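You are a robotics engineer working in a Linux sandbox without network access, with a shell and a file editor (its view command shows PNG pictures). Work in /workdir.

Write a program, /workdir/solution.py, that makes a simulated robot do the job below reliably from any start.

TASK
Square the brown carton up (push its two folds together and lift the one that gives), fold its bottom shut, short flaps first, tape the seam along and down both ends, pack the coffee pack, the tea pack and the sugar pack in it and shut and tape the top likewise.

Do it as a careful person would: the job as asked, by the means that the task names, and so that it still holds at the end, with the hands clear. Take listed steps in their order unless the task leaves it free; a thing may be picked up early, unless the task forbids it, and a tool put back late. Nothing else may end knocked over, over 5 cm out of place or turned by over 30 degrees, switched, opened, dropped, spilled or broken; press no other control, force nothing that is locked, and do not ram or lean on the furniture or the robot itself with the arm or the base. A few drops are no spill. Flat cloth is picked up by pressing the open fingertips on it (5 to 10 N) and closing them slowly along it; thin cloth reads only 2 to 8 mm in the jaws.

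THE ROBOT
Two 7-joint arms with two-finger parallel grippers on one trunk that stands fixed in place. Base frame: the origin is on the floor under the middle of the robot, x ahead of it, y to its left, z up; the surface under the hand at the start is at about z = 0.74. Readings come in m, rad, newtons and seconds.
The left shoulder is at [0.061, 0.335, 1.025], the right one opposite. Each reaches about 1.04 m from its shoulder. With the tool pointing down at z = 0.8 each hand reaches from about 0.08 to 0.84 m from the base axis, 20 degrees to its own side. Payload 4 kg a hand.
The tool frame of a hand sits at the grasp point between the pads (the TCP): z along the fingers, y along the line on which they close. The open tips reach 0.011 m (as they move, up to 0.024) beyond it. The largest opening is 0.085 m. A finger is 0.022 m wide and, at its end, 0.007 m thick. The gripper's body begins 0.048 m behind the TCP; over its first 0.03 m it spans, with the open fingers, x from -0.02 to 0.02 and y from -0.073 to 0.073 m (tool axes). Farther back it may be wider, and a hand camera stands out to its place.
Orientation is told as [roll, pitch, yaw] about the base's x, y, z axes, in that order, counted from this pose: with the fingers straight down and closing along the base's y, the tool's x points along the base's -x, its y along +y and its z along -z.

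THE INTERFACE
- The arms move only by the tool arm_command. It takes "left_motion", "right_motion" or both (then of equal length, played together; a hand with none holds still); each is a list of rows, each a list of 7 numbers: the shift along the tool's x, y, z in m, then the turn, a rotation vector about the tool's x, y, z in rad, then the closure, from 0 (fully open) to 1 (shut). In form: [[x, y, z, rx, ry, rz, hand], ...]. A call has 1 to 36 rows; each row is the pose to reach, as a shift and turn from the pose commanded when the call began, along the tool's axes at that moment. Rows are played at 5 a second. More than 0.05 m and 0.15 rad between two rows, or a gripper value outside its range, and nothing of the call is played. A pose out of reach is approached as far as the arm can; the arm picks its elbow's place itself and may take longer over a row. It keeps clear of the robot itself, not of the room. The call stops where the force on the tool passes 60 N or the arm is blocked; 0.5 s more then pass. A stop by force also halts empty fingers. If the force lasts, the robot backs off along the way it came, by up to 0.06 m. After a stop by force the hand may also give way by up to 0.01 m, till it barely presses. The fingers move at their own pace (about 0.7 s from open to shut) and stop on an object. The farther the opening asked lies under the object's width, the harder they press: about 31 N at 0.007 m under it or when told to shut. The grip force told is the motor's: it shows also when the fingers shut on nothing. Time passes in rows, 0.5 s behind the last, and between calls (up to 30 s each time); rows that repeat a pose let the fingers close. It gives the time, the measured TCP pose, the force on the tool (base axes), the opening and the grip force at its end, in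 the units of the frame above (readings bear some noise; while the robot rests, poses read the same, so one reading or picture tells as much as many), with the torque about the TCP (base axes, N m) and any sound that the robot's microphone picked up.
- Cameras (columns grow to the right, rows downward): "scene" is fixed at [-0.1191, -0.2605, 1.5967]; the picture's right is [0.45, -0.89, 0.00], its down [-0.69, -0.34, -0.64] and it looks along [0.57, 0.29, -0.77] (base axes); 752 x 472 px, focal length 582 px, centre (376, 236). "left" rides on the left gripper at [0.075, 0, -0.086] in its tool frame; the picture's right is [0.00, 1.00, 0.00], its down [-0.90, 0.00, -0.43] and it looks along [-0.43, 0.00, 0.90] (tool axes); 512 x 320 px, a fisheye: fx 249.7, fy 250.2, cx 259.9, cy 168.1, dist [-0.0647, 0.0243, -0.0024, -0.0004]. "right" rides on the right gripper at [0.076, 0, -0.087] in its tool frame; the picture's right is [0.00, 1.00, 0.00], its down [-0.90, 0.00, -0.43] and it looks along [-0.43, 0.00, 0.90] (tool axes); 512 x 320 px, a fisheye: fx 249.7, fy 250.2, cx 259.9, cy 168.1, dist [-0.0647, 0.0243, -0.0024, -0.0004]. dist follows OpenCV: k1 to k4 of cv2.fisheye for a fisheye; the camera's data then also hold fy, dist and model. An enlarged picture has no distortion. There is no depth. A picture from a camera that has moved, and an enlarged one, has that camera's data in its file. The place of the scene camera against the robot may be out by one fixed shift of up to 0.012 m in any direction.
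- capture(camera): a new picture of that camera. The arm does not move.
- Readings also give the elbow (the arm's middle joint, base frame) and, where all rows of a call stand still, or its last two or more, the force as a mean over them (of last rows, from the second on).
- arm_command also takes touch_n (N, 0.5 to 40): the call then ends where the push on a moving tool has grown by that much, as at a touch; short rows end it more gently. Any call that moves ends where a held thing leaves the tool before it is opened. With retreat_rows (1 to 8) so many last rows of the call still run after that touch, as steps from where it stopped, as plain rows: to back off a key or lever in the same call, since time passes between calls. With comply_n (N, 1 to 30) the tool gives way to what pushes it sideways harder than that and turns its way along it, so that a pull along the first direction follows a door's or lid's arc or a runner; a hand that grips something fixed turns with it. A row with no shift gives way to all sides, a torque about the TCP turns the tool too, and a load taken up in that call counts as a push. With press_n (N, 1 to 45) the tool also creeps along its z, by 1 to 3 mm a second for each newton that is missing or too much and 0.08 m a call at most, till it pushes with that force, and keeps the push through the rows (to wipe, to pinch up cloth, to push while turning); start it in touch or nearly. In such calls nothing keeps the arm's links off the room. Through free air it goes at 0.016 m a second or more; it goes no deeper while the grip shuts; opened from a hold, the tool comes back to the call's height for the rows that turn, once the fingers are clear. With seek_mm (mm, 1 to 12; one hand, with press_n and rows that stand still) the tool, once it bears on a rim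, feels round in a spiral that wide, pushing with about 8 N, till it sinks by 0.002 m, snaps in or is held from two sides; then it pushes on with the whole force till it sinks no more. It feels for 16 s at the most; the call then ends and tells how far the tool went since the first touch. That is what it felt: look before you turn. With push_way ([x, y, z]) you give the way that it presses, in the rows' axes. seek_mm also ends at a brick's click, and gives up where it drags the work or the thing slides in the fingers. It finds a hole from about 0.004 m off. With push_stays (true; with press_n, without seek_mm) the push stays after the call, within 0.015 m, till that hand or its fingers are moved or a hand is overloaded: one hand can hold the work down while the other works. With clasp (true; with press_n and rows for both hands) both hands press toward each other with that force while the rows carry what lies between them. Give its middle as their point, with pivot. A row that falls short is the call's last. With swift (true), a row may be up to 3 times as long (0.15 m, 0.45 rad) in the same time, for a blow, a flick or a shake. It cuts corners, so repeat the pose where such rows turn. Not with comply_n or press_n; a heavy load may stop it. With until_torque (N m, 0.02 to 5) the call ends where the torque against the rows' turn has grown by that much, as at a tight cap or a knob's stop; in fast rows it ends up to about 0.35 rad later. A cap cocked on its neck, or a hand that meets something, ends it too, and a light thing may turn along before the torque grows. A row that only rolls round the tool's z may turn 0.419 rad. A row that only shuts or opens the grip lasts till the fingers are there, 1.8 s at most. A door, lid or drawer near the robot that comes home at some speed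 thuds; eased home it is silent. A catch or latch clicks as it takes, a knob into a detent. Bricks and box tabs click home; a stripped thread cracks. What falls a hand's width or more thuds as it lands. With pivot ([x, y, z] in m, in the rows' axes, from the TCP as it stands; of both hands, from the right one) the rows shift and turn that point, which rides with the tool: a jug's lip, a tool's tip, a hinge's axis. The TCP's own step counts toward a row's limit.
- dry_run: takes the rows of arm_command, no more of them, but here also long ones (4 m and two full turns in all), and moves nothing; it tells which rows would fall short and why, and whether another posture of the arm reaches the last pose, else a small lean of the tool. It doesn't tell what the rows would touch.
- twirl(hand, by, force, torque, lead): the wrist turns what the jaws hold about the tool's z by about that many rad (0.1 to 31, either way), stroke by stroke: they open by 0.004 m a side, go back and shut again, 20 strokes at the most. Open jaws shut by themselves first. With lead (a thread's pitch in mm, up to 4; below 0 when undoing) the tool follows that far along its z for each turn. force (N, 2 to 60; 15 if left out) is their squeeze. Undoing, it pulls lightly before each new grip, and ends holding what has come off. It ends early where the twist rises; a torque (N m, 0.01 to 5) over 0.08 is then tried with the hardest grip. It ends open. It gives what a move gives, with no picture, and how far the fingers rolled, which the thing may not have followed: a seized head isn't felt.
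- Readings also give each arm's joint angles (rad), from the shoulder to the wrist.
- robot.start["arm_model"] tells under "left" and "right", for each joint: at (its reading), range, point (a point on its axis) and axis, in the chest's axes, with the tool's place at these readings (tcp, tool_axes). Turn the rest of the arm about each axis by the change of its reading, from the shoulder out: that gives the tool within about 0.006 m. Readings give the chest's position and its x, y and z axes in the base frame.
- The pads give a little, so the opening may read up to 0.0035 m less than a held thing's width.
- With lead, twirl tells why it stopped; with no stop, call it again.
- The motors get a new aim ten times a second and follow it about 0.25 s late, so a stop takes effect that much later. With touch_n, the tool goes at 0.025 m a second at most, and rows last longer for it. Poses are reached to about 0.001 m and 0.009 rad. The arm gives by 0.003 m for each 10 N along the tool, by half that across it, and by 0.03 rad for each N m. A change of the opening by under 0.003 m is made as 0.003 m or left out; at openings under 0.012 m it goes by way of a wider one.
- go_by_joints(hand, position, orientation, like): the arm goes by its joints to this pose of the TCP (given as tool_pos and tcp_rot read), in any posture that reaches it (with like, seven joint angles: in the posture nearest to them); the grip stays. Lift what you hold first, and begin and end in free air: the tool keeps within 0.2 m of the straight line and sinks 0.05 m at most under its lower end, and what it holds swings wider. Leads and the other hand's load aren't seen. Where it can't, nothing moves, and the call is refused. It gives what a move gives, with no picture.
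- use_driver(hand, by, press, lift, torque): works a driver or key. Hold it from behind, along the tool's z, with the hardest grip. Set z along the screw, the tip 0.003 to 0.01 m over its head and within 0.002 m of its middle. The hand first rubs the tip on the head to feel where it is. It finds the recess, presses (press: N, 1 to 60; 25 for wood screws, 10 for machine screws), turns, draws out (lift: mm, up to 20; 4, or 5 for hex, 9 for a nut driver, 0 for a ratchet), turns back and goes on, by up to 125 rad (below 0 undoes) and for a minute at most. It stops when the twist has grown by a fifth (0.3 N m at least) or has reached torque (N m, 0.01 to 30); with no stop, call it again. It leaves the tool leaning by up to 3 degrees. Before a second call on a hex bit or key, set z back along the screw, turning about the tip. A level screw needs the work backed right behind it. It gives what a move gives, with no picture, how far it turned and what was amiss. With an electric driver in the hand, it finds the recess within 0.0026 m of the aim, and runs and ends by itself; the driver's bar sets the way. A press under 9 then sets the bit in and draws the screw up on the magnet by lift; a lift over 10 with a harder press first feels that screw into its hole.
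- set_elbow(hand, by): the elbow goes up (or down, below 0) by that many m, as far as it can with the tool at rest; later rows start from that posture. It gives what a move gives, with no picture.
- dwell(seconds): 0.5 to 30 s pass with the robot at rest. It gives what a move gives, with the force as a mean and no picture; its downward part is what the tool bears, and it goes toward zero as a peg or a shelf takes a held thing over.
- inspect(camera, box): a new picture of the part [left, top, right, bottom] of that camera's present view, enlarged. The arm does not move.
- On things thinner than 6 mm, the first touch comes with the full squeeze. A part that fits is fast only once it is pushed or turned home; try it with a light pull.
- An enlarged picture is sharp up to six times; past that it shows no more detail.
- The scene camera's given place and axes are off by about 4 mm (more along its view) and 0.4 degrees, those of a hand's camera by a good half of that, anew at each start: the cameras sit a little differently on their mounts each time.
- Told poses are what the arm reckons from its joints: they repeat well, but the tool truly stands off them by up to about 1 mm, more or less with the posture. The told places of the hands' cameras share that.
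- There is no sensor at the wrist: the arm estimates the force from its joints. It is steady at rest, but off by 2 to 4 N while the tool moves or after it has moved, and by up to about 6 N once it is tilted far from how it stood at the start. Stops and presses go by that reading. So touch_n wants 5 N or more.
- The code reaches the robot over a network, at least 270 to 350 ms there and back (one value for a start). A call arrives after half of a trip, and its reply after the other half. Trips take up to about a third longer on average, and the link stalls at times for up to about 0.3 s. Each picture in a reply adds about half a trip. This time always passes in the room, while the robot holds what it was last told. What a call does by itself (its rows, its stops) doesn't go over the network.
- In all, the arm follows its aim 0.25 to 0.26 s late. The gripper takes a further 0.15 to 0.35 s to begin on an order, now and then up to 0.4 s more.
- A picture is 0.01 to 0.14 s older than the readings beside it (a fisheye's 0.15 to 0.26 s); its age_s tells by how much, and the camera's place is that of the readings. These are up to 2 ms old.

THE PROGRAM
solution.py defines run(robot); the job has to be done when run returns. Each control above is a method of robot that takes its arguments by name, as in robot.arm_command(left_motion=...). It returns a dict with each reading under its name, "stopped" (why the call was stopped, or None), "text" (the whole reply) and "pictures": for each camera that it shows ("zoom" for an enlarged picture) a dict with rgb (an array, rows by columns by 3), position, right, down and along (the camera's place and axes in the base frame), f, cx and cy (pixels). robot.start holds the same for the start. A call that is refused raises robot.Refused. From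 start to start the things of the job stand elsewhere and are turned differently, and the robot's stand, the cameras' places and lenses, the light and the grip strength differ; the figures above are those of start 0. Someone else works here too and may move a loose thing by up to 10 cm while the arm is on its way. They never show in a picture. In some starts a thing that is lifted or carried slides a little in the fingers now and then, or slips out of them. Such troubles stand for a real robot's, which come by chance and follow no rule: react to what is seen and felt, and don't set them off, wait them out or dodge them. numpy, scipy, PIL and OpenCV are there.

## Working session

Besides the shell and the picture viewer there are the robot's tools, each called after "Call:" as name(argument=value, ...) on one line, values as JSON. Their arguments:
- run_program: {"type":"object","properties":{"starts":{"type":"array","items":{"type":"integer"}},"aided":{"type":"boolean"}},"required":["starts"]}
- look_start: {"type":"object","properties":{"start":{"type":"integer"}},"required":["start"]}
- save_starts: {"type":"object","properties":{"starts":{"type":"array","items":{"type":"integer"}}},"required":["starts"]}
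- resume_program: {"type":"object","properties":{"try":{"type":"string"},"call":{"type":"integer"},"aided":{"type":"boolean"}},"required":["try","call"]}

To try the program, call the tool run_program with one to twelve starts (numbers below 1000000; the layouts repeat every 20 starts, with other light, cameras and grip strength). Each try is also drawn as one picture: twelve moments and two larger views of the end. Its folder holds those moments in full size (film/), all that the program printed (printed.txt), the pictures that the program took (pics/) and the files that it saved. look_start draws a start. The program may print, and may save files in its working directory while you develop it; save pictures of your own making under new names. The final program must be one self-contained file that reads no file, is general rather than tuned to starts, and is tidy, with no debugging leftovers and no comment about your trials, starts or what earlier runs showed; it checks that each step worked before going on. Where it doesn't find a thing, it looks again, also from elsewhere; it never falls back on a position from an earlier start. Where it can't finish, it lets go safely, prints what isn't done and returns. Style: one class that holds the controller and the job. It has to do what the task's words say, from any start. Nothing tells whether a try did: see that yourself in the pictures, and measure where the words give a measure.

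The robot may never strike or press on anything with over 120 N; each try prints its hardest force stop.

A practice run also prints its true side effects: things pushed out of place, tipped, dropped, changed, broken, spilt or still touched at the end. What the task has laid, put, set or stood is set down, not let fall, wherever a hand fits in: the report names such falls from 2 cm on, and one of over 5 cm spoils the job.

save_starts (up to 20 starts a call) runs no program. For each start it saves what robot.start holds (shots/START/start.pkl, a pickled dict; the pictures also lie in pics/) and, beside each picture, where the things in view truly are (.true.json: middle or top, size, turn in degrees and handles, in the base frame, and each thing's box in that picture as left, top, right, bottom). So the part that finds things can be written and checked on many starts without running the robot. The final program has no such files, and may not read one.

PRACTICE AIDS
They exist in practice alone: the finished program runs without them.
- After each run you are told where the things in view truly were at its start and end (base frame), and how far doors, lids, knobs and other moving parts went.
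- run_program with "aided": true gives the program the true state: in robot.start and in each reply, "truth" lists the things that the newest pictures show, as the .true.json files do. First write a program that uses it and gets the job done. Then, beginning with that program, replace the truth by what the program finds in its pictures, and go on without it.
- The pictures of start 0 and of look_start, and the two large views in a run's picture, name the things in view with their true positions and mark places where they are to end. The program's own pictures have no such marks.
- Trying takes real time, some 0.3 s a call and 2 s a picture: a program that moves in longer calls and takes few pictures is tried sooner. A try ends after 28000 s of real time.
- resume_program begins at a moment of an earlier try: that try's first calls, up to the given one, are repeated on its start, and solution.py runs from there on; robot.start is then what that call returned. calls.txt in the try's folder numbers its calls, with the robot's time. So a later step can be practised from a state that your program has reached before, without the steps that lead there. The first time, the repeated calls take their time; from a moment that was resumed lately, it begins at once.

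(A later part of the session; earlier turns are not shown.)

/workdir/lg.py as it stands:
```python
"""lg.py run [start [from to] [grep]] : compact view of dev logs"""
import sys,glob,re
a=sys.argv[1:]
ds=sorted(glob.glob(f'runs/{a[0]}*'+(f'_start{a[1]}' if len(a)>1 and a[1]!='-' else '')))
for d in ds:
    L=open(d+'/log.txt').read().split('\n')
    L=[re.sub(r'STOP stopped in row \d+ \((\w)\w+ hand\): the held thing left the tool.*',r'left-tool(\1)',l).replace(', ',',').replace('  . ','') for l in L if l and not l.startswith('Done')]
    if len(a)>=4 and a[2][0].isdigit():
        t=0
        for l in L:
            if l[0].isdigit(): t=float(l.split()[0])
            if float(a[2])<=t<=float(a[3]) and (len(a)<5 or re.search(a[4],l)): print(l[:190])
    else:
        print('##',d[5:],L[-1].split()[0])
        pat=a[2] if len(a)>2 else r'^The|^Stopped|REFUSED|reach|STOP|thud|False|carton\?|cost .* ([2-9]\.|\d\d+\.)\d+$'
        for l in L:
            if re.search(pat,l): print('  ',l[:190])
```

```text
truly, at the start (base frame, m): brown carton middle [0.493, -0.123, 0.742], turned -54.0 degrees; coffee pack middle [0.43, 0.086, 0.76], turned -125.0 degrees; brown carton inside top [0.456, -0.149, 0.813], turned -54.0 degrees; tea pack middle [0.608, 0.074, 0.759], turned 173.0 degrees; sugar pack middle [0.652, 0.199, 0.756], turned 62.0 degrees; brown carton back bottom flap middle [0.504, -0.287, 0.751], turned to 0.0 degrees (shut 90.0, open 0.0); brown carton back wall middle [0.574, -0.237, 0.751], turned to 178.0 degrees (shut 90.0, open 0.0); brown carton right bottom flap middle [0.524, -0.31, 0.744], turned to -0.0 degrees (shut 90.0, open 0.0); brown carton front bottom flap middle [0.422, -0.173, 0.742], turned to 0.0 degrees (shut 90.0, open 0.0);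 brown carton left bottom flap middle [0.408, -0.147, 0.748], turned to 0.0 degrees (shut 90.0, open 0.0); brown carton left wall middle [0.475, -0.099, 0.748], turned to 2.0 degrees (shut 90.0, open 0.0); brown carton back top flap middle [0.644, -0.187, 0.751], turned to 0.0 degrees (shut 90.0, open 0.0); brown carton front top flap middle [0.563, -0.073, 0.742], turned to 0.0 degrees (shut 90.0, open 0.0); brown carton left top flap middle [0.542, -0.051, 0.748], turned to 0.0 degrees (shut 90.0, open 0.0); serving board middle [0.58, 0.415, 0.748], turned -90.0 degrees; carton leaflet middle [0.85, -0.133, 0.873], turned -84.0 degrees
truly, at the end (base frame, m): brown carton middle [0.557, -0.12, 0.792], turned -90.0 degrees; brown carton right top flap middle [0.485, -0.185, 0.839], turned to 89.9 degrees (shut 90.0, open 0.0); brown carton left top flap middle [0.485, -0.052, 0.839], turned to 89.9 degrees (shut 90.0, open 0.0); brown carton right wall middle [0.484, -0.22, 0.792], turned to 90.7 degrees (shut 90.0, open 0.0); brown carton left wall middle [0.485, -0.017, 0.792], turned to 90.7 degrees (shut 90.0, open 0.0); brown carton front top flap middle [0.521, -0.12, 0.843], turned to 90.2 degrees (shut 90.0, open 0.0); brown carton back top flap middle [0.449, -0.117, 0.843], turned to 90.2 degrees (shut 90.0, open 0.0); brown carton back wall middle [0.413, -0.117, 0.792], turned to 89.3 degrees (shut 90.0, open 0.0); red tape gun middle [0.684, -0.525, 0.769], turned 9.0 degrees
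truly, parts that move: brown carton back bottom flap turns from 90 (shut) to 0 (open) degrees: 0 at the start, 0 to 90.3 on the way, 90 at the end; brown carton back wall turns from 90 (shut) to 0 (open) degrees: 178 at the start, 45 to 178 on the way, 89.3 at the end; brown carton right bottom flap turns from 90 (shut) to 0 (open) degrees: -0 at the start, -0 to 148.8 on the way, 89.7 at the end; brown carton front bottom flap turns from 90 (shut) to 0 (open) degrees: 0 at the start, 0 to 90.3 on the way, 90 at the end; brown carton left bottom flap turns from 90 (shut) to 0 (open) degrees: 0 at the start, 0 to 148.1 on the way, 89.7 at the end; brown carton left wall turns from 90 (shut) to 0 (open) degrees: 2 at the start, 2 to 135 on the way, 90.7 at the end; brown carton back top flap turns from 90 (shut) to 0 (open) degrees: 0 at the start, -0.1 to 91.2 on the way, 90.2 at the end; brown carton front top flap turns from 90 (shut) to 0 (open) degrees: 0 at the start, -0.9 to 90.3 on the way, 90.2 at the end
all done

start 128: the program ran to its end; ended at 1590 s after 517 calls; force stops 0; side effects: none; picture: runs/056_start128/film.png
truly, at the start (base frame, m): coffee pack middle [0.409, 0.087, 0.76], turned 87.0 degrees; brown carton inside top [0.507, -0.075, 0.813], turned -81.0 degrees; tea pack middle [0.469, 0.196, 0.759], turned -149.0 degrees; sugar pack middle [0.679, 0.097, 0.756], turned -84.0 degrees; brown carton back bottom flap middle [0.489, -0.22, 0.751], turned to 0.0 degrees (shut 90.0, open 0.0); brown carton right bottom flap middle [0.497, -0.249, 0.744], turned to -0.0 degrees (shut 90.0, open 0.0); brown carton back wall middle [0.574, -0.206, 0.751], turned to 178.0 degrees (shut 90.0, open 0.0); brown carton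 right wall middle [0.579, -0.236, 0.744], turned to 2.0 degrees (shut 90.0, open 0.0); red tape gun middle [0.555, -0.404, 0.769], turned 26.0 degrees; brown carton front bottom flap middle [0.466, -0.082, 0.742], turned to 0.0 degrees (shut 90.0, open 0.0); brown carton back top flap middle [0.659, -0.192, 0.751], turned to 0.0 degrees (shut 90.0, open 0.0); brown carton right top flap middle [0.66, -0.222, 0.744], turned to -0.0 degrees (shut 90.0, open 0.0); brown carton left bottom flap middle [0.465, -0.051, 0.748], turned to 0.0 degrees (shut 90.0, open 0.0); brown carton left wall middle [0.546, -0.038, 0.748], turned to 2.0 degrees (shut 90.0, open 0.0); brown carton front top flap middle [0.636, -0.054, 0.742], turned to 0.0 degrees (shut 90.0, open 0.0); brown carton left top flap middle [0.628, -0.025, 0.748], turned to 0.0 degrees (shut 90.0, open 0.0)
truly, at the end (base frame, m): brown carton middle [0.522, -0.023, 0.792], turned -91.0 degrees; brown carton left top flap middle [0.451, 0.043, 0.839], turned to 89.9 degrees (shut 90.0, open 0.0); brown carton right top flap middle [0.449, -0.089, 0.839], turned to 89.9 degrees (shut 90.0, open 0.0); brown carton left wall middle [0.451, 0.079, 0.792], turned to 89.3 degrees (shut 90.0, open 0.0); brown carton right wall middle [0.448, -0.125, 0.792], turned to 89.3 degrees (shut 90.0, open 0.0); brown carton front top flap middle [0.486, -0.023, 0.843], turned to 90.2 degrees (shut 90.0, open 0.0); brown carton back top flap middle [0.414, -0.024, 0.843], turned to 90.2 degrees (shut 90.0, open 0.0); brown carton back wall middle [0.378, -0.023, 0.792], turned to 90.7 degrees (shut 90.0, open 0.0); red tape gun middle [0.553, -0.405, 0.769], turned 27.0 degrees
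truly, parts that move: brown carton back bottom flap turns from 90 (shut) to 0 (open) degrees: 0 at the start, 0 to 90.3 on the way, 90 at the end; brown carton right bottom flap turns from 90 (shut) to 0 (open) degrees: -0 at the start, -0 to 148.5 on the way, 89.7 at the end; brown carton back wall turns from 90 (shut) to 0 (open) degrees: 178 at the start, 45 to 178 on the way, 90.7 at the end; brown carton right wall turns from 90 (shut) to 0 (open) degrees: 2 at the start, 2 to 135 on the way, 89.3 at the end; brown carton front bottom flap turns from 90 (shut) to 0 (open) degrees: 0 at the start, 0 to 90.3 on the way, 90 at the end; brown carton back top flap turns from 90 (shut) to 0 (open) degrees: 0 at the start, -1 to 91.2 on the way, 90.2 at the end; brown carton right top flap turns from 90 (shut) to 0 (open) degrees: -0 at the start, -0 to 104.8 on the way, 89.9 at the end; brown carton left bottom flap turns from 90 (shut) to 0 (open) degrees: 0 at the start, 0 to 148.7 on the way, 89.7 at the end
all done

start 129: the program ran to its end; ended at 1548 s after 518 calls; force stops 0; side effects: none; picture: runs/056_start129/film.png
truly, at the start (base frame, m): brown carton middle [0.442, -0.033, 0.742], turned -54.0 degrees; coffee pack middle [0.518, 0.15, 0.76], turned -46.0 degrees; brown carton inside top [0.406, -0.059, 0.813], turned -54.0 degrees; tea pack middle [0.654, 0.247, 0.759], turned 115.0 degrees; sugar pack middle [0.639, 0.12, 0.756], turned 24.0 degrees; brown carton back wall middle [0.524, -0.146, 0.751], turned to 178.0 degrees (shut 90.0, open 0.0); brown carton right wall middle [0.542, -0.17, 0.744], turned to 2.0 degrees (shut 90.0, open 0.0); brown carton back top flap middle [0.594, -0.095, 0.751], turned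 to 0.0 degrees (shut 90.0, open 0.0); brown carton back bottom flap middle [0.455, -0.197, 0.751], turned to 0.0 degrees (shut 90.0, open 0.0); brown carton right bottom flap middle [0.476, -0.219, 0.744], turned to -0.0 degrees (shut 90.0, open 0.0); brown carton left wall middle [0.424, -0.008, 0.748], turned to 2.0 degrees (shut 90.0, open 0.0); brown carton front top flap middle [0.511, 0.018, 0.742], turned to 0.0 degrees (shut 90.0, open 0.0); serving board middle [0.53, 0.465, 0.748], turned -90.0 degrees; brown carton front bottom flap middle [0.372, -0.084, 0.742], turned to 0.0 degrees (shut 90.0, open 0.0); brown carton left top flap middle [0.491, 0.04, 0.748], turned to 0.0 degrees (shut 90.0, open 0.0); brown carton left bottom flap middle [0.357, -0.057, 0.748], turned to 0.0 degrees (shut 90.0, open 0.0)
truly, at the end (base frame, m): brown carton middle [0.521, -0.091, 0.792], turned -91.0 degrees; brown carton right top flap middle [0.448, -0.157, 0.839], turned to 89.9 degrees (shut 90.0, open 0.0); brown carton left top flap middle [0.451, -0.025, 0.839], turned to 89.9 degrees (shut 90.0, open 0.0); brown carton right wall middle [0.448, -0.193, 0.792], turned to 89.1 degrees (shut 90.0, open 0.0); brown carton left wall middle [0.451, 0.011, 0.792], turned to 89.1 degrees (shut 90.0, open 0.0); brown carton back top flap middle [0.413, -0.091, 0.843], turned to 90.2 degrees (shut 90.0, open 0.0); brown carton front top flap middle [0.486, -0.09, 0.843], turned to 90.2 degrees (shut 90.0, open 0.0); brown carton back wall middle [0.378, -0.091, 0.792], turned to 90.9 degrees (shut 90.0, open 0.0); red tape gun middle [0.605, -0.447, 0.769], turned -6.0 degrees
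truly, parts that move: brown carton back wall turns from 90 (shut) to 0 (open) degrees: 178 at the start, 46.4 to 178 on the way, 90.9 at the end; brown carton right wall turns from 90 (shut) to 0 (open) degrees: 2 at the start, 2 to 133.6 on the way, 89.1 at the end; brown carton back top flap turns from 90 (shut) to 0 (open) degrees: 0 at the start, -0.5 to 91.1 on the way, 90.2 at the end; brown carton back bottom flap turns from 90 (shut) to 0 (open) degrees: 0 at the start, 0 to 90.3 on the way, 90 at the end; brown carton right bottom flap turns from 90 (shut) to 0 (open) degrees: -0 at the start, -0 to 148.3 on the way, 89.7 at the end; brown carton left wall turns from 90 (shut) to 0 (open) degrees: 2 at the start, 2 to 133.6 on the way, 89.1 at the end; brown carton front top flap turns from 90 (shut) to 0 (open) degrees: 0 at the start, -0.7 to 90.3 on the way, 90.2 at the end; brown carton front bottom flap turns from 90 (shut) to 0 (open) degrees: 0 at the start, 0 to 90.4 on the way, 90 at the end
all done

start 130: the program ran to its end; ended at 1645 s after 577 calls; force stops 0; side effects: none; picture: runs/056_start130/film.png
truly, at the start (base frame, m): brown carton middle [0.411, -0.113, 0.742], turned -87.0 degrees; coffee pack middle [0.395, 0.167, 0.76], turned 95.0 degrees; brown carton inside top [0.366, -0.115, 0.813], turned -87.0 degrees; tea pack middle [0.556, 0.083, 0.759], turned 105.0 degrees; sugar pack middle [0.683, 0.17, 0.756], turned 131.0 degrees; brown carton back top flap middle [0.504, -0.248, 0.751], turned to 0.0 degrees (shut 90.0, open 0.0); brown carton back wall middle [0.418, -0.252, 0.751], turned to 178.0 degrees (shut 90.0, open 0.0); brown carton right top flap middle [0.502, -0.278, 0.744],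 turned to -0.0 degrees (shut 90.0, open 0.0); brown carton right wall middle [0.42, -0.283, 0.744], turned to 2.0 degrees (shut 90.0, open 0.0); brown carton back bottom flap middle [0.332, -0.257, 0.751], turned to 0.0 degrees (shut 90.0, open 0.0); brown carton right bottom flap middle [0.337, -0.287, 0.744], turned to -0.0 degrees (shut 90.0, open 0.0); brown carton front top flap middle [0.497, -0.108, 0.742], turned to 0.0 degrees (shut 90.0, open 0.0); brown carton left top flap middle [0.491, -0.078, 0.748], turned to 0.0 degrees (shut 90.0, open 0.0); brown carton left wall middle [0.409, -0.083, 0.748], turned to 2.0 degrees (shut 90.0, open 0.0); brown carton front bottom flap middle [0.324, -0.117, 0.742], turned to 0.0 degrees (shut 90.0, open 0.0); carton leaflet middle [0.783, -0.196, 0.873], turned -81.0 degrees
truly, at the end (base frame, m): brown carton middle [0.521, -0.144, 0.792], turned -90.0 degrees; brown carton right top flap middle [0.448, -0.211, 0.839], turned to 89.7 degrees (shut 90.0, open 0.0); brown carton left top flap middle [0.45, -0.079, 0.839], turned to 89.7 degrees (shut 90.0, open 0.0); brown carton right wall middle [0.448, -0.247, 0.792], turned to 88.6 degrees (shut 90.0, open 0.0); brown carton left wall middle [0.449, -0.043, 0.792], turned to 88.6 degrees (shut 90.0, open 0.0); brown carton back top flap middle [0.413, -0.147, 0.843], turned to 89.9 degrees (shut 90.0, open 0.0); brown carton front top flap middle [0.485, -0.144, 0.843], turned to 90.0 degrees (shut 90.0, open 0.0); brown carton back wall middle [0.377, -0.146, 0.792], turned to 91.4 degrees (shut 90.0, open 0.0); red tape gun middle [0.622, -0.527, 0.769], turned 7.0 degrees
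truly, parts that move: brown carton back top flap turns from 90 (shut) to 0 (open) degrees: 0 at the start, -0.8 to 91.1 on the way, 89.9 at the end; brown carton back wall turns from 90 (shut) to 0 (open) degrees: 178 at the start, 45 to 178 on the way, 91.4 at the end; brown carton right top flap turns from 90 (shut) to 0 (open) degrees: -0 at the start, -0 to 105.8 on the way, 89.7 at the end; brown carton right wall turns from 90 (shut) to 0 (open) degrees: 2 at the start, 2 to 135 on the way, 88.6 at the end; brown carton back bottom flap turns from 90 (shut) to 0 (open) degrees: 0 at the start, 0 to 90.3 on the way, 90 at the end; brown carton right bottom flap turns from 90 (shut) to 0 (open) degrees: -0 at the start, -0 to 151.4 on the way, 89.7 at the end; brown carton front top flap turns from 90 (shut) to 0 (open) degrees: 0 at the start, -0.2 to 90.2 on the way, 90 at the end; brown carton left top flap turns from 90 (shut) to 0 (open) degrees: 0 at the start, 0 to 105.2 on the way, 89.7 at the end
The hands look for the tape gun, because the right hand lost what it held.

start 131: the program ran to its end; ended at 540 s after 185 calls; force stops 0; side effects: none; picture: runs/056_start131/film.png
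truly, at the start (base frame, m): brown carton middle [0.643, -0.139, 0.742], turned -131.0 degrees; coffee pack middle [0.476, 0.044, 0.76], turned -29.0 degrees; brown carton inside top [0.609, -0.11, 0.813], turned -131.0 degrees; tea pack middle [0.638, 0.1, 0.759], turned -83.0 degrees; sugar pack middle [0.743, 0.047, 0.756], turned 76.0 degrees; brown carton back wall middle [0.55, -0.244, 0.751], turned to 178.0 degrees (shut 90.0, open 0.0); brown carton back bottom flap middle [0.485, -0.187, 0.751], turned to 0.0 degrees (shut 90.0, open 0.0); brown carton back top flap middle [0.615, -0.301, 0.751], turned to 0.0 degrees (shut 90.0, open 0.0); brown carton front bottom flap middle [0.578, -0.082, 0.742], turned to 0.0 degrees (shut 90.0, open 0.0); brown carton left wall middle [0.662, -0.116, 0.748], turned to 2.0 degrees (shut 90.0, open 0.0); brown carton front top flap middle [0.707, -0.196, 0.742], turned to 0.0 degrees (shut 90.0, open 0.0); brown carton left bottom flap middle [0.6, -0.062, 0.748], turned to 0.0 degrees (shut 90.0, open 0.0); brown carton left top flap middle [0.724, -0.171, 0.748], turned to 0.0 degrees (shut 90.0, open 0.0); red tape gun middle [0.599, -0.511, 0.769], turned 10.0 degrees; carton leaflet middle [0.896, -0.244, 0.873], turned -96.0 degrees; serving board middle [0.63, 0.365, 0.748], turned -90.0 degrees
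truly, at the end (base frame, m): brown carton middle [0.643, -0.139, 0.742], turned -131.0 degrees; coffee pack middle [0.476, 0.14, 0.76], turned 0.0 degrees; brown carton inside top [0.609, -0.11, 0.813], turned -131.0 degrees; tea pack middle [0.642, 0.14, 0.759], turned 0.0 degrees; sugar pack middle [0.875, 0.087, 0.756], turned 78.0 degrees; brown carton back bottom flap middle [0.485, -0.187, 0.751], turned to 0.0 degrees (shut 90.0, open 0.0); brown carton back wall middle [0.55, -0.244, 0.751], turned to 178.0 degrees (shut 90.0, open 0.0); brown carton left bottom flap middle [0.6, -0.062, 0.748], turned to 0.0 degrees (shut 90.0, open 0.0); serving board middle [0.63, 0.365, 0.748], turned -90.0 degrees; brown carton front bottom flap middle [0.578, -0.082, 0.742], turned to 0.0 degrees (shut 90.0, open 0.0); brown carton back top flap middle [0.615, -0.301, 0.751], turned to 0.0 degrees (shut 90.0, open 0.0); brown carton left wall middle [0.662, -0.116, 0.748], turned to 2.0 degrees (shut 90.0, open 0.0)
truly, parts that move: brown carton back wall turns from 90 (shut) to 0 (open) degrees: 178 at the start, 178 to 178 on the way, 178 at the end; brown carton back bottom flap turns from 90 (shut) to 0 (open) degrees: 0 at the start, 0 to 0 on the way, 0 at the end; brown carton back top flap turns from 90 (shut) to 0 (open) degrees: 0 at the start, 0 to 0 on the way, 0 at the end; brown carton front bottom flap turns from 90 (shut) to 0 (open) degrees: 0 at the start, 0 to 0 on the way, 0 at the end; brown carton left wall turns from 90 (shut) to 0 (open) degrees: 2 at the start, 2 to 2 on the way, 2 at the end; brown carton front top flap turns from 90 (shut) to 0 (open) degrees: 0 at the start, 0 to 0 on the way, 0 at the end; brown carton left bottom flap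 turns from 90 (shut) to 0 (open) degrees: 0 at the start, 0 to 0 on the way, 0 at the end; brown carton left top flap turns from 90 (shut) to 0 (open) degrees: 0 at the start, 0 to 0 on the way, 0 at the end
Stopped, because the sugar could not be carried. Not done: make room for the carton; square the carton up; fold the bottom shut; tape the bottom; turn the carton upright; pack the coffee, the tea and

start 135: the program crashed; ended at 1271 s after 449 calls; force stops 0; side effects: none; picture: runs/056_start135/film.png
truly, at the start (base frame, m): coffee pack middle [0.368, 0.005, 0.76], turned 171.0 degrees; brown carton inside top [0.4, -0.147, 0.813], turned -100.0 degrees; tea pack middle [0.556, 0.065, 0.759], turned -80.0 degrees; sugar pack middle [0.346, 0.099, 0.756], turned 10.0 degrees; brown carton back top flap middle [0.505, -0.307, 0.751], turned to 0.0 degrees (shut 90.0, open 0.0); brown carton right top flap middle [0.496, -0.336, 0.744], turned to -0.0 degrees (shut 90.0, open 0.0); brown carton back wall middle [0.42, -0.292, 0.751], turned to 178.0 degrees (shut 90.0, open 0.0); brown carton right wall middle [0.415, -0.322, 0.744], turned to 2.0 degrees (shut 90.0, open 0.0); carton leaflet middle [0.752, -0.384, 0.873], turned -89.0 degrees; red tape gun middle [0.466, -0.589, 0.769], turned 12.0 degrees; brown carton right bottom flap middle [0.334, -0.308, 0.744], turned to -0.0 degrees (shut 90.0, open 0.0); brown carton back bottom flap middle [0.335, -0.278, 0.751], turned to 0.0 degrees (shut 90.0, open 0.0); brown carton front top flap middle [0.529, -0.169, 0.742], turned to 0.0 degrees (shut 90.0, open 0.0); brown carton left top flap middle [0.53, -0.139, 0.748], turned to 0.0 degrees (shut 90.0, open 0.0); brown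 carton left wall middle [0.449, -0.125, 0.748], turned to 2.0 degrees (shut 90.0, open 0.0); brown carton left bottom flap middle [0.368, -0.111, 0.748], turned to 0.0 degrees (shut 90.0, open 0.0)
truly, at the end (base frame, m): brown carton middle [0.435, -0.077, 0.792], turned -2.0 degrees; brown carton front top flap middle [0.434, -0.113, 0.843], turned to 90.2 degrees (shut 90.0, open 0.0); brown carton right top flap middle [0.501, -0.153, 0.839], turned to 89.9 degrees (shut 90.0, open 0.0); brown carton left top flap middle [0.369, -0.146, 0.839], turned to 89.9 degrees (shut 90.0, open 0.0); brown carton back top flap middle [0.436, -0.186, 0.843], turned to 90.2 degrees (shut 90.0, open 0.0); brown carton right wall middle [0.537, -0.153, 0.792], turned to 88.0 degrees (shut 90.0, open 0.0); brown carton left wall middle [0.333, -0.146, 0.792], turned to 88.0 degrees (shut 90.0, open 0.0); red tape gun middle [0.391, -0.3, 0.814], turned -98.0 degrees; brown carton back wall middle [0.435, -0.221, 0.792], turned to 92.0 degrees (shut 90.0, open 0.0)
truly, parts that move: brown carton back top flap turns from 90 (shut) to 0 (open) degrees: 0 at the start, -0.1 to 90.9 on the way, 90.2 at the end; brown carton right top flap turns from 90 (shut) to 0 (open) degrees: -0 at the start, -0 to 106.3 on the way, 89.9 at the end; brown carton back wall turns from 90 (shut) to 0 (open) degrees: 178 at the start, 45 to 178 on the way, 92 at the end; brown carton right wall turns from 90 (shut) to 0 (open) degrees: 2 at the start, 2 to 135 on the way, 88 at the end; brown carton right bottom flap turns from 90 (shut) to 0 (open) degrees: -0 at the start, -0 to 150.7 on the way, 89.7 at the end; brown carton back bottom flap turns from 90 (shut) to 0 (open) degrees: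 0 at the start, 0 to 90.3 on the way, 90 at the end; brown carton front top flap turns from 90 (shut) to 0 (open) degrees: 0 at the start, -0.4 to 90.3 on the way, 90.2 at the end; brown carton left top flap turns from 90 (shut) to 0 (open) degrees: 0 at the start, 0 to 105.2 on the way, 89.9 at the end
The hands look for the tape gun, because the right hand lost what it held.
Traceback (most recent call last):
  File "solution.py", line 1441, in run
    job.run()
    ~~~~~~~^^
  File "solution.py", line 1331, in run
    steps[0][1]()
    ~~~~~~~~~~~^^
  File "solution.py", line 1432, in wrapper
    step()
    ~~~~^^
  File "solution.py", line 1312, in <lambda>
    ("tape the top", lambda: self.seal(TOP_RIM))]
                             ~~~~~~~~~^^^^^^^^^
  File "solution.py", line 1292, in seal
    self.lay_strip(rim, end)
    ~~~~~~~~~~~~~~^^^^^^^^^^
  File "solution.py", line 1274, in lay_strip
    self.bring_gun_home()
    ~~~~~~~~~~~~~~~~~~~^^
  File "solution.py", line 1187, in bring_gun_home
    self.search("gun")
    ~~~~~~~~~~~^^^^^^^
  File "solution.py", line 504, in search
    if not any(self.find(name, self.sweep(x, wider)) for x, wider in ((0.45, 0.05), (0.54, 0.12), (0.36, 0.12))):
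           ~~~^^^^^^^^^^^^^^^^^^^^^^^^^^^^^^^^^^^^^^^^^^^^^^^^^^^^^^^^^^^^^^^^^^^^^^^^^^^^^^^^^^^^^^^^^^^^^^^^^^
  File "solution.py", line 504, in <genexpr>
    if not any(self.find(name, self.sweep(x, wider)) for x, wider in ((0.45, 0.05), (0.54, 0.12), (0.36, 0.12))):
               ~~~~~~~~~^^^^^^^^^^^^^^^^^^^^^^^^^^^^
  File "solution.py", line 1405, in find
    self.note("find", name + "(up)" * (name == "gun" and self.upturned), ok, np.round(p, 3).tolist(), sorted(FITS)[::-1][:4], e, *([self.stances[name], t and t["centre"][2]] if name in self.fallen else [])); return ok
                                                                             ~~~~~~~~^^^^^^
TypeError: unsupported operand type(s) for *: 'NoneType' and 'float'

start 136: the program ran to its end; ended at 1616 s after 529 calls; force stops 0; side effects: none; picture: runs/056_start136/film.png
truly, at the start (base frame, m): brown carton middle [0.49, -0.103, 0.742], turned -100.0 degrees; coffee pack middle [0.34, 0.184, 0.76], turned 42.0 degrees; brown carton inside top [0.446, -0.096, 0.813], turned -100.0 degrees; tea pack middle [0.445, 0.08, 0.759], turned 96.0 degrees; sugar pack middle [0.553, 0.088, 0.756], turned -145.0 degrees; brown carton back wall middle [0.466, -0.241, 0.751], turned to 178.0 degrees (shut 90.0, open 0.0); brown carton back top flap middle [0.551, -0.256, 0.751], turned to 0.0 degrees (shut 90.0, open 0.0); brown carton back bottom flap middle [0.381, -0.227, 0.751], turned to 0.0 degrees (shut 90.0, open 0.0); brown carton front top flap middle [0.575, -0.118, 0.742], turned to 0.0 degrees (shut 90.0, open 0.0); brown carton right bottom flap middle [0.38, -0.257, 0.744], turned to -0.0 degrees (shut 90.0, open 0.0); brown carton left wall middle [0.495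, -0.074, 0.748], turned to 2.0 degrees (shut 90.0, open 0.0); brown carton left top flap middle [0.576, -0.088, 0.748], turned to 0.0 degrees (shut 90.0, open 0.0); brown carton front bottom flap middle [0.405, -0.089, 0.742], turned to 0.0 degrees (shut 90.0, open 0.0); brown carton left bottom flap middle [0.414, -0.06, 0.748], turned to 0.0 degrees (shut 90.0, open 0.0); carton leaflet middle [0.763, -0.14, 0.873], turned -91.0 degrees; red tape gun middle [0.447, -0.454, 0.769], turned 20.0 degrees
truly, at the end (base frame, m): brown carton middle [0.521, -0.082, 0.792], turned -91.0 degrees; brown carton right top flap middle [0.449, -0.146, 0.839], turned to 89.7 degrees (shut 90.0, open 0.0); brown carton left top flap middle [0.45, -0.013, 0.839], turned to 89.7 degrees (shut 90.0, open 0.0); brown carton right wall middle [0.448, -0.181, 0.792], turned to 90.9 degrees (shut 90.0, open 0.0); brown carton front top flap middle [0.485, -0.081, 0.843], turned to 89.9 degrees (shut 90.0, open 0.0); brown carton left wall middle [0.451, 0.022, 0.792], turned to 90.9 degrees (shut 90.0, open 0.0); brown carton back top flap middle [0.413, -0.078, 0.843], turned to 89.9 degrees (shut 90.0, open 0.0); red tape gun middle [0.45, -0.45, 0.769], turned 21.0 degrees; brown carton back wall middle [0.377, -0.077, 0.792], turned to 89.1 degrees (shut 90.0, open 0.0); brown carton back bottom flap middle [0.413, -0.078, 0.742], turned to 90.0 degrees (shut 90.0, open 0.0); carton leaflet middle [0.763, -0.14, 0.873], turned -91.0 degrees
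truly, parts that move: brown carton back wall turns from 90 (shut) to 0 (open) degrees: 178 at the start, 45 to 178 on the way, 89.1 at the end; brown carton back top flap turns from 90 (shut) to 0 (open) degrees: 0 at the start, -0.4 to 91.1 on the way, 89.9 at the end; brown carton back bottom flap turns from 90 (shut) to 0 (open) degrees: 0 at the start, 0 to 90.3 on the way, 90 at the end; brown carton front top flap turns from 90 (shut) to 0 (open) degrees: 0 at the start, -1.2 to 90.3 on the way, 89.9 at the end; brown carton right bottom flap turns from 90 (shut) to 0 (open) degrees: -0 at the start, -0 to 149.7 on the way, 89.7 at the end; brown carton left wall turns from 90 (shut) to 0 (open) degrees: 2 at the start, 2 to 135 on the way, 90.9 at the end; brown carton left top flap turns from 90 (shut) to 0 (open) degrees: 0 at the start, 0 to 105.1 on the way, 89.7 at the end; brown carton front bottom flap turns from 90 (shut) to 0 (open) degrees: 0 at the start, 0 to 90.3 on the way, 90 at the end
all done

start 137: the program ran to its end; ended at 1550 s after 520 calls; force stops 0; side effects: none; picture: runs/056_start137/film.png
truly, at the start (base frame, m): brown carton middle [0.54, -0.069, 0.742], turned -91.0 degrees; coffee pack middle [0.39, 0.178, 0.76], turned 109.0 degrees; brown carton inside top [0.496, -0.068, 0.813], turned -91.0 degrees; tea pack middle [0.508, 0.192, 0.759], turned -45.0 degrees; sugar pack middle [0.732, 0.132, 0.756], turned 21.0 degrees; brown carton back bottom flap middle [0.451, -0.208, 0.751], turned to 0.0 degrees (shut 90.0, open 0.0); serving board middle [0.53, 0.415, 0.748], turned -90.0 degrees; brown carton right bottom flap middle [0.455, -0.238, 0.744], turned to -0.0 degrees (shut 90.0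, open 0.0); brown carton back wall middle [0.538, -0.209, 0.751], turned to 178.0 degrees (shut 90.0, open 0.0); brown carton front bottom flap middle [0.454, -0.068, 0.742], turned to 0.0 degrees (shut 90.0, open 0.0); brown carton right wall middle [0.537, -0.239, 0.744], turned to 2.0 degrees (shut 90.0, open 0.0); brown carton left bottom flap middle [0.458, -0.038, 0.748], turned to 0.0 degrees (shut 90.0, open 0.0); brown carton left wall middle [0.541, -0.039, 0.748], turned to 2.0 degrees (shut 90.0, open 0.0); brown carton back top flap middle [0.624, -0.211, 0.751], turned to 0.0 degrees (shut 90.0, open 0.0); brown carton right top flap middle [0.62, -0.241, 0.744], turned to -0.0 degrees (shut 90.0, open 0.0); brown carton left top flap middle [0.623, -0.041, 0.748], turned to 0.0 degrees (shut 90.0, open 0.0)
truly, at the end (base frame, m): brown carton middle [0.521, -0.052, 0.792], turned -91.0 degrees; brown carton right top flap middle [0.448, -0.117, 0.839], turned to 89.7 degrees (shut 90.0, open 0.0); brown carton left top flap middle [0.45, 0.015, 0.839], turned to 89.7 degrees (shut 90.0, open 0.0); brown carton right wall middle [0.448, -0.153, 0.792], turned to 89.8 degrees (shut 90.0, open 0.0); brown carton left wall middle [0.451, 0.051, 0.792], turned to 89.8 degrees (shut 90.0, open 0.0); brown carton front top flap middle [0.485, -0.051, 0.843], turned to 90.0 degrees (shut 90.0, open 0.0); brown carton back top flap middle [0.413, -0.051, 0.843], turned to 89.9 degrees (shut 90.0, open 0.0); brown carton back wall middle [0.377, -0.05, 0.792], turned to 90.2 degrees (shut 90.0, open 0.0); red tape gun middle [0.533, -0.398, 0.769], turned -17.0 degrees; serving board middle [0.53, 0.415, 0.748], turned -90.0 degrees
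truly, parts that move: brown carton back bottom flap turns from 90 (shut) to 0 (open) degrees: 0 at the start, 0 to 90.3 on the way, 90 at the end; brown carton right bottom flap turns from 90 (shut) to 0 (open) degrees: -0 at the start, -0 to 148.1 on the way, 89.7 at the end; brown carton back wall turns from 90 (shut) to 0 (open) degrees: 178 at the start, 45 to 178 on the way, 90.2 at the end; brown carton front bottom flap turns from 90 (shut) to 0 (open) degrees: 0 at the start, 0 to 90.3 on the way, 90 at the end; brown carton right wall turns from 90 (shut) to 0 (open) degrees: 2 at the start, 2 to 135 on the way, 89.8 at the end; brown carton left bottom flap turns from 90 (shut) to 0 (open) degrees: 0 at the start, 0 to 149.1 on the way, 89.7 at the end; brown carton left wall turns from 90 (shut) to 0 (open) degrees: 2 at the start, 2 to 135 on the way, 89.8 at the end; brown carton back top flap turns from 90 (shut) to 0 (open) degrees: 0 at the start, -0.4 to 90.3 on the way, 89.9 at the end
all done

start 138: the program ran to its end; ended at 1589 s after 528 calls; force stops 0; side effects: none; picture: runs/056_start138/film.png
truly, at the start (base frame, m): brown carton middle [0.442, -0.145, 0.742], turned -87.0 degrees; coffee pack middle [0.277, 0.098, 0.76], turned 50.0 degrees; brown carton inside top [0.398, -0.147, 0.813], turned -87.0 degrees; tea pack middle [0.392, 0.074, 0.759], turned 136.0 degrees; sugar pack middle [0.576, 0.069, 0.756], turned 178.0 degrees; brown carton back wall middle [0.449, -0.284, 0.751], turned to 178.0 degrees (shut 90.0, open 0.0); brown carton back top flap middle [0.535, -0.28, 0.751], turned to 0.0 degrees (shut 90.0, open 0.0); carton leaflet middle [0.701, -0.279, 0.873], turned -91.0 degrees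; brown carton back bottom flap middle [0.363, -0.289, 0.751], turned to 0.0 degrees (shut 90.0, open 0.0); brown carton front top flap middle [0.529, -0.14, 0.742], turned to 0.0 degrees (shut 90.0, open 0.0); brown carton left wall middle [0.441, -0.115, 0.748], turned to 2.0 degrees (shut 90.0, open 0.0); brown carton left top flap middle [0.523, -0.111, 0.748], turned to 0.0 degrees (shut 90.0, open 0.0); brown carton front bottom flap middle [0.356, -0.149, 0.742], turned to 0.0 degrees (shut 90.0, open 0.0); brown carton left bottom flap middle [0.358, -0.119, 0.748], turned to 0.0 degrees (shut 90.0, open 0.0); serving board middle [0.43, 0.365, 0.748], turned -90.0 degrees; red tape gun middle [0.423, -0.515, 0.769], turned -9.0 degrees
truly, at the end (base frame, m): brown carton middle [0.462, -0.161, 0.792], turned -91.0 degrees; brown carton left top flap middle [0.392, -0.094, 0.839], turned to 89.9 degrees (shut 90.0, open 0.0); brown carton right top flap middle [0.388, -0.226, 0.839], turned to 89.9 degrees (shut 90.0, open 0.0); brown carton left wall middle [0.392, -0.058, 0.792], turned to 89.3 degrees (shut 90.0, open 0.0); brown carton right wall middle [0.387, -0.262, 0.792], turned to 89.3 degrees (shut 90.0, open 0.0); brown carton back top flap middle [0.354, -0.16, 0.843], turned to 90.2 degrees (shut 90.0, open 0.0); brown carton front top flap middle [0.426, -0.16, 0.843], turned to 90.2 degrees (shut 90.0, open 0.0); brown carton back wall middle [0.318, -0.159, 0.792], turned to 90.7 degrees (shut 90.0, open 0.0); red tape gun middle [0.422, -0.521, 0.769], turned -10.0 degrees; carton leaflet middle [0.701, -0.279, 0.873], turned -91.0 degrees
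truly, parts that move: brown carton back wall turns from 90 (shut) to 0 (open) degrees: 178 at the start, 45 to 178 on the way, 90.7 at the end; brown carton back top flap turns from 90 (shut) to 0 (open) degrees: 0 at the start, -0.4 to 91.3 on the way, 90.2 at the end; brown carton back bottom flap turns from 90 (shut) to 0 (open) degrees: 0 at the start, 0 to 90.3 on the way, 90 at the end; brown carton front top flap turns from 90 (shut) to 0 (open) degrees: 0 at the start, -0.6 to 90.3 on the way, 90.2 at the end; brown carton left wall turns from 90 (shut) to 0 (open) degrees: 2 at the start, 2 to 135 on the way, 89.3 at the end; brown carton left top flap turns from 90 (shut) to 0 (open) degrees: 0 at the start, 0 to 105.2 on the way, 89.9 at the end; brown carton front bottom flap turns from 90 (shut) to 0 (open) degrees: 0 at the start, 0 to 90.3 on the way, 90 at the end; brown carton left bottom flap turns from 90 (shut) to 0 (open) degrees: 0 at the start, 0 to 148.7 on the way, 89.7 at the end
all done
```

```bash
cd /workdir; python3 lg.py 056 123 400 720 'tape|hub|roll_to|carton|find' | cut -c1-140
```

```text
444 carton [0.4512,-0.1436,-0.0178] [0.85,0.7,0.73,0.69,0.63,0.54] true [0.449,-0.217,0.861] 0 bw=90 lbf=89 lw=90 rbf=90 rw=90
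472 carton [0.452,-0.1426,-0.0197] [0.8,0.71,0.73,0.69,0.6,0.52] true [0.45,-0.215,0.861] -1 bbf=52 bw=89 fbf=52 lbf=89 lw=91 rbf=90 rw=91
482 find gun True [0.561,-0.572,0.021] [0.97,0.11] err [2.4,2.3] 0.2
496 hub [ 68.5 -26.1 -22.6] T [ 0.07 -0.39  0.02] grip 41.7
499 tape l[0.3948,-0.1432,0.9352] F[1.6,-1.5,11.2] w0.0612
506 tape r[0.4505,-0.3741,0.9504] F[-1.8,0.4,2.6] w0.022
506 hub [ 69.  -25.1 -22.1] T [0.43 0.8  0.03] grip 41.3
512 tape r[0.6145,-0.1469,1.028] F[-3.0,-0.1,1.4] w0.022
512 hub [ 67.7 -25.6 -22.3] T [0.29 0.47 0.01] grip 41.8
525 roll_to r[0.5145,-0.1443,1.0992] F[-1.9,0.0,4.6] w0.022
527 tape l[0.3949,-0.0944,0.9837] F[2.0,-2.3,-2.2] w0.0601 ! left-tool(l)
529 tape l[0.3941,0.0791,1.054] F[0.9,-3.0,-0.2] w0.0601
534 roll_to r[0.3971,-0.1424,1.0987] F[-1.4,-0.7,5.9] w0.022 ! heard: snap,rip,snap
537 tape r[0.4098,-0.1419,1.1794] F[-3.9,0.0,2.5] w0.022
540 tape r[0.4504,-0.373,0.9501] F[-2.3,0.6,7.0] w0.022
547 tape r[0.4911,-0.6017,0.7768] F[1.4,-0.2,-3.8] w0.022
547 hub [ 90.6 -25.7 -23.9] T [-0.18 -0.59 -0.15] grip 42.1
554 find gun True [0.568,-0.571,0.051] [0.91,0.22] err [-1.6,0.6] -0.1
569 carton [0.4509,-0.143,-0.0238] [0.86,0.72,0.73,0.68,0.6,0.72] true [0.449,-0.216,0.861] -1 bbf=90 bw=89 fbf=90 lbf=90 lw=91 rbf=90 rw=91
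578 find gun True [0.572,-0.572,0.041] [0.98,0.24] err [2.5,-0.0] -0.7
592 hub [ 67.8 -25.8 -22.8] T [ 0.11  0.11 -0.28] grip 41.4
596 tape l[0.3933,-0.1426,0.9354] F[0.3,-0.1,11.4] w0.0608
603 tape r[0.4499,-0.3737,0.9495] F[-1.5,0.5,3.3] w0.022
603 hub [ 68.  -25.4 -22.4] T [0.16 0.72 0.03] grip 41.6
608 tape r[0.6134,-0.1479,1.0275] F[-1.5,-1.0,3.2] w0.022
608 hub [ 67.2 -25.6 -22.8] T [0.16 0.81 0.07] grip 41.7
621 roll_to r[0.5134,-0.1456,1.0989] F[-1.6,-0.1,5.0] w0.022
624 tape l[0.3933,0.0787,1.0539] F[0.3,-2.1,-0.8] w0.0601 ! heard: snap,rip
630 roll_to r[0.3962,-0.1426,1.0987] F[-1.8,0.0,3.0] w0.022 ! heard: snap
632 tape r[0.408,-0.1426,1.1795] F[-1.2,-0.6,2.5] w0.022
635 tape r[0.4487,-0.3741,0.95] F[-1.5,0.0,4.2] w0.022
642 tape r[0.4877,-0.602,0.7756] F[1.2,0.1,-3.0] w0.022
642 hub [ 68.1 -26.3 -23.7] T [-0.07 -0.4  -0.05] grip 42.0
648 find gun True [0.557,-0.572,0.047] [0.97,0.21] err [2.9,0.7] -0.3
663 carton [0.45,-0.1443,-0.0295] [0.84,0.72,0.73,0.68,0.59,0.7] true [0.447,-0.217,0.861] -2 bbf=90 bw=89 fbf=90 lbf=90 lw=91 rbf=90 rw=91
673 find gun True [0.558,-0.572,0.045] [0.97,0.21] err [3.3,0.4] -0.4
686 hub [ 68.  -26.1 -22.5] T [ 0.08 -0.27 -0.11] grip 41.7
689 tape l[0.3927,-0.1435,0.9353] F[0.1,-0.6,11.9] w0.0608
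696 tape r[0.45,-0.3736,0.9497] F[-2.2,-0.6,2.4] w0.022
696 hub [ 68.3 -25.5 -22.2] T [0.29 0.71 0.13] grip 41.3
701 tape r[0.6122,-0.1504,1.0275] F[-2.9,-0.2,3.5] w0.022
701 hub [ 67.5 -25.4 -22.2] T [0.37 0.83 0.07] grip 42.3
715 roll_to r[0.5123,-0.1469,1.0987] F[-0.9,1.0,4.5] w0.022 ! heard: rip
717 tape l[0.3926,0.0777,1.0542] F[2.1,-2.6,-0.5] w0.0601 ! heard: snap,rip
```

```bash
cd /workdir; python3 lg.py 056 131 0 260 | cut -c1-150; python3 lg.py 056 135 1190 1300 | cut -c1-150
```

```text
0 == step 0 cpu 0
37 find flat carton True [0.596,-0.191,-0.719] [0.84,0.1] err [-0.7,0.6] -0.2
37 find gun True [0.632,-0.495,0.174] [0.94,0.28,0.15] err [-1.4,0.0] -0.0
37 find coffee True [0.476,0.048,-0.471] [0.63,0.1,0.06] err [0.0,3.5] 2.0
37 find tea True [0.642,0.101,-1.46] [0.6] err [3.8,1.0] -0.7
37 find sugar True [0.744,0.047,1.372] [0.55,0.55,0.13] err [1.2,-0.0] 2.6
37 == step 1 cpu 4
37 spot [ 0.535 -0.068  0.74 ] edge 0.41 left 0.22
55 find coffee True [0.474,0.043,-0.507] [0.91] err [-1.8,-0.6] -0.1
62 take l[0.4741,0.0434,0.7748] F[-1.5,-1.7,2.0] w0.0724
66 put l[0.4749,0.1405,0.8458] F[-1.0,-2.1,-0.7] w0.0508
67 put l[0.4748,0.1401,0.8205] F[-0.3,-0.9,0.1] w0.0508
70 put l[0.4748,0.1397,0.7752] F[-0.6,-1.5,1.4] w0.0508 ! touch
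73 put l[0.4749,0.14,0.8455] F[-1.7,-0.2,-0.9] w0.062
73 find coffee True [0.475,0.137,-0.012] [0.97] err [-1.0,-2.5] -0.7
86 find tea True [0.637,0.102,-1.48] [0.67] err [-0.7,2.5] -1.8
92 take l[0.6373,0.1024,0.7749] F[-1.7,-1.4,2.1] w0.07
99 put l[0.6397,0.1398,0.8452] F[-0.5,-0.4,0.2] w0.0489
100 put l[0.64,0.1398,0.8209] F[-0.1,-1.1,1.0] w0.0489
103 put l[0.6399,0.1396,0.7766] F[-2.0,-1.0,3.4] w0.0489 ! touch
106 put l[0.6401,0.14,0.8447] F[-1.2,-0.9,-0.7] w0.0596
106 find tea True [0.64,0.138,0.0] [0.89] err [-2.5,-2.5] 0.0
119 find sugar True [0.746,0.046,1.327] [0.91,0.32,0.24,0.15] err [3.5,-1.5] 0.0
126 take l[0.7465,0.0457,0.7753] F[-0.1,0.5,3.0] w0.0741
131 take l[0.7193,0.0567,0.9022] F[-1.1,-2.2,0.7] w0.0741
131 find sugar True [0.752,0.044,1.327] [0.84,0.32,0.26,0.16] err [2.5,-1.0] 1.0
131 NUDGE sugar
155 nudge l[0.7288,0.0387,0.7983] F[-2.4,-1.6,3.0] w0.0 ! touch
158 nudge l[0.7076,0.0303,0.7966] F[-1.2,0.1,0.0] w0.0
160 nudge l[0.7067,0.0302,0.9461] F[-0.6,-0.2,-0.4] w0.0
180 find sugar True [0.736,0.036,1.262] [0.94,0.61,0.42,0.39] err [3.2,-1.5] 0.3 (0.088,0.054,0.032,0) 0.756
188 find sugar True [0.736,0.035,1.269] [0.96,0.73,0.46,0.4] err [3.5,-2.0] 0.7 (0.088,0.054,0.032,0) 0.756
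195 take l[0.736,0.0355,0.7747] F[-0.4,-1.1,1.8] w0.0743
200 take l[0.7109,0.0461,0.9021] F[-0.7,-1.4,-0.1] w0.0741
200 find sugar True [0.742,0.034,1.269] [0.96,0.71,0.48,0.43] err [2.5,-2.0] -0.3 (0.088,0.054,0.032,0) 0.756
200 NUDGE sugar
225 nudge l[0.7197,0.0289,0.7738] F[-2.6,-0.4,2.2] w0.0
227 nudge l[0.7201,0.0287,0.9241] F[-2.3,-1.6,0.1] w0.0
247 find sugar True [0.831,0.048,1.254] [0.71,0.64,0.42,0.4] err [1.5,-2.0] 0.9 (0.088,0.054,0.032,0) 0.756
252 cost left take [ 0.5  0.6  0.3  1.  -0.2  1.3 -1.5] 17.17
256 find sugar True [0.833,0.048,1.245] [0.73,0.59,0.47,0.41] err [3.2,-2.5] 0.3 (0.088,0.054,0.032,0) 0.756
1196 grip_gun r[0.4377,-0.6129,0.8705] F[-1.3,0.4,0.3] w0.05
1198 grip_gun r[0.4378,-0.6125,0.8255] F[-1.5,2.2,2.3] w0.05
1201 grip_gun r[0.4379,-0.6129,0.7701] F[-1.4,1.5,1.6] w0.05
1202 hub [ 67.6 -24.1 -26.3] T [-0.2  -0.04 -0.13] grip 38.0
1206 tape l[0.3772,-0.1471,0.8658] F[0.8,3.0,10.8] w0.0612
1213 tape r[0.4371,-0.3847,0.9501] F[-3.0,1.9,-3.3] w0.022
1213 hub [ 66.8 -23.5 -26.6] T [0.66 0.02 0.19] grip 38.9
1217 tape r[0.5966,-0.1505,0.9592] F[-3.4,0.7,-3.0] w0.022
1217 hub [ 67.3 -23.8 -27.4] T [ 0.65 -0.04  0.28] grip 38.8
1219 begin_strip l[0.3772,-0.147,0.8657] F[0.8,3.0,10.7] w0.0612
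1222 begin_strip r[0.5717,-0.1523,0.9805] F[2.5,1.9,-3.4] w0.0223 ! heard: rip,snap,rip,rip
1226 begin_strip r[0.5591,-0.151,1.0341] F[-1.2,0.1,-2.2] w0.022 ! heard: rip
1230 roll_to r[0.4971,-0.1485,1.0306] F[0.5,1.7,4.0] w0.022 ! heard: rip,rip
1233 tape l[0.3763,0.0736,0.9858] F[1.6,2.8,0.7] w0.0601
1239 roll_to r[0.379,-0.1457,1.0305] F[0.2,0.8,3.6] w0.022 ! heard: rip,rip,rip,rip
1241 tape r[0.3912,-0.1472,1.1096] F[-3.8,1.3,-3.4] w0.022 ! heard: snap
1244 tape r[0.4359,-0.3839,0.9481] F[-4.5,1.8,-3.1] w0.022
1247 tape r[0.4367,-0.3953,0.917] F[-2.7,1.2,1.7] w0.0101 ! left-tool(r)
The hands look for the tape gun,because the right hand lost what it held.
```

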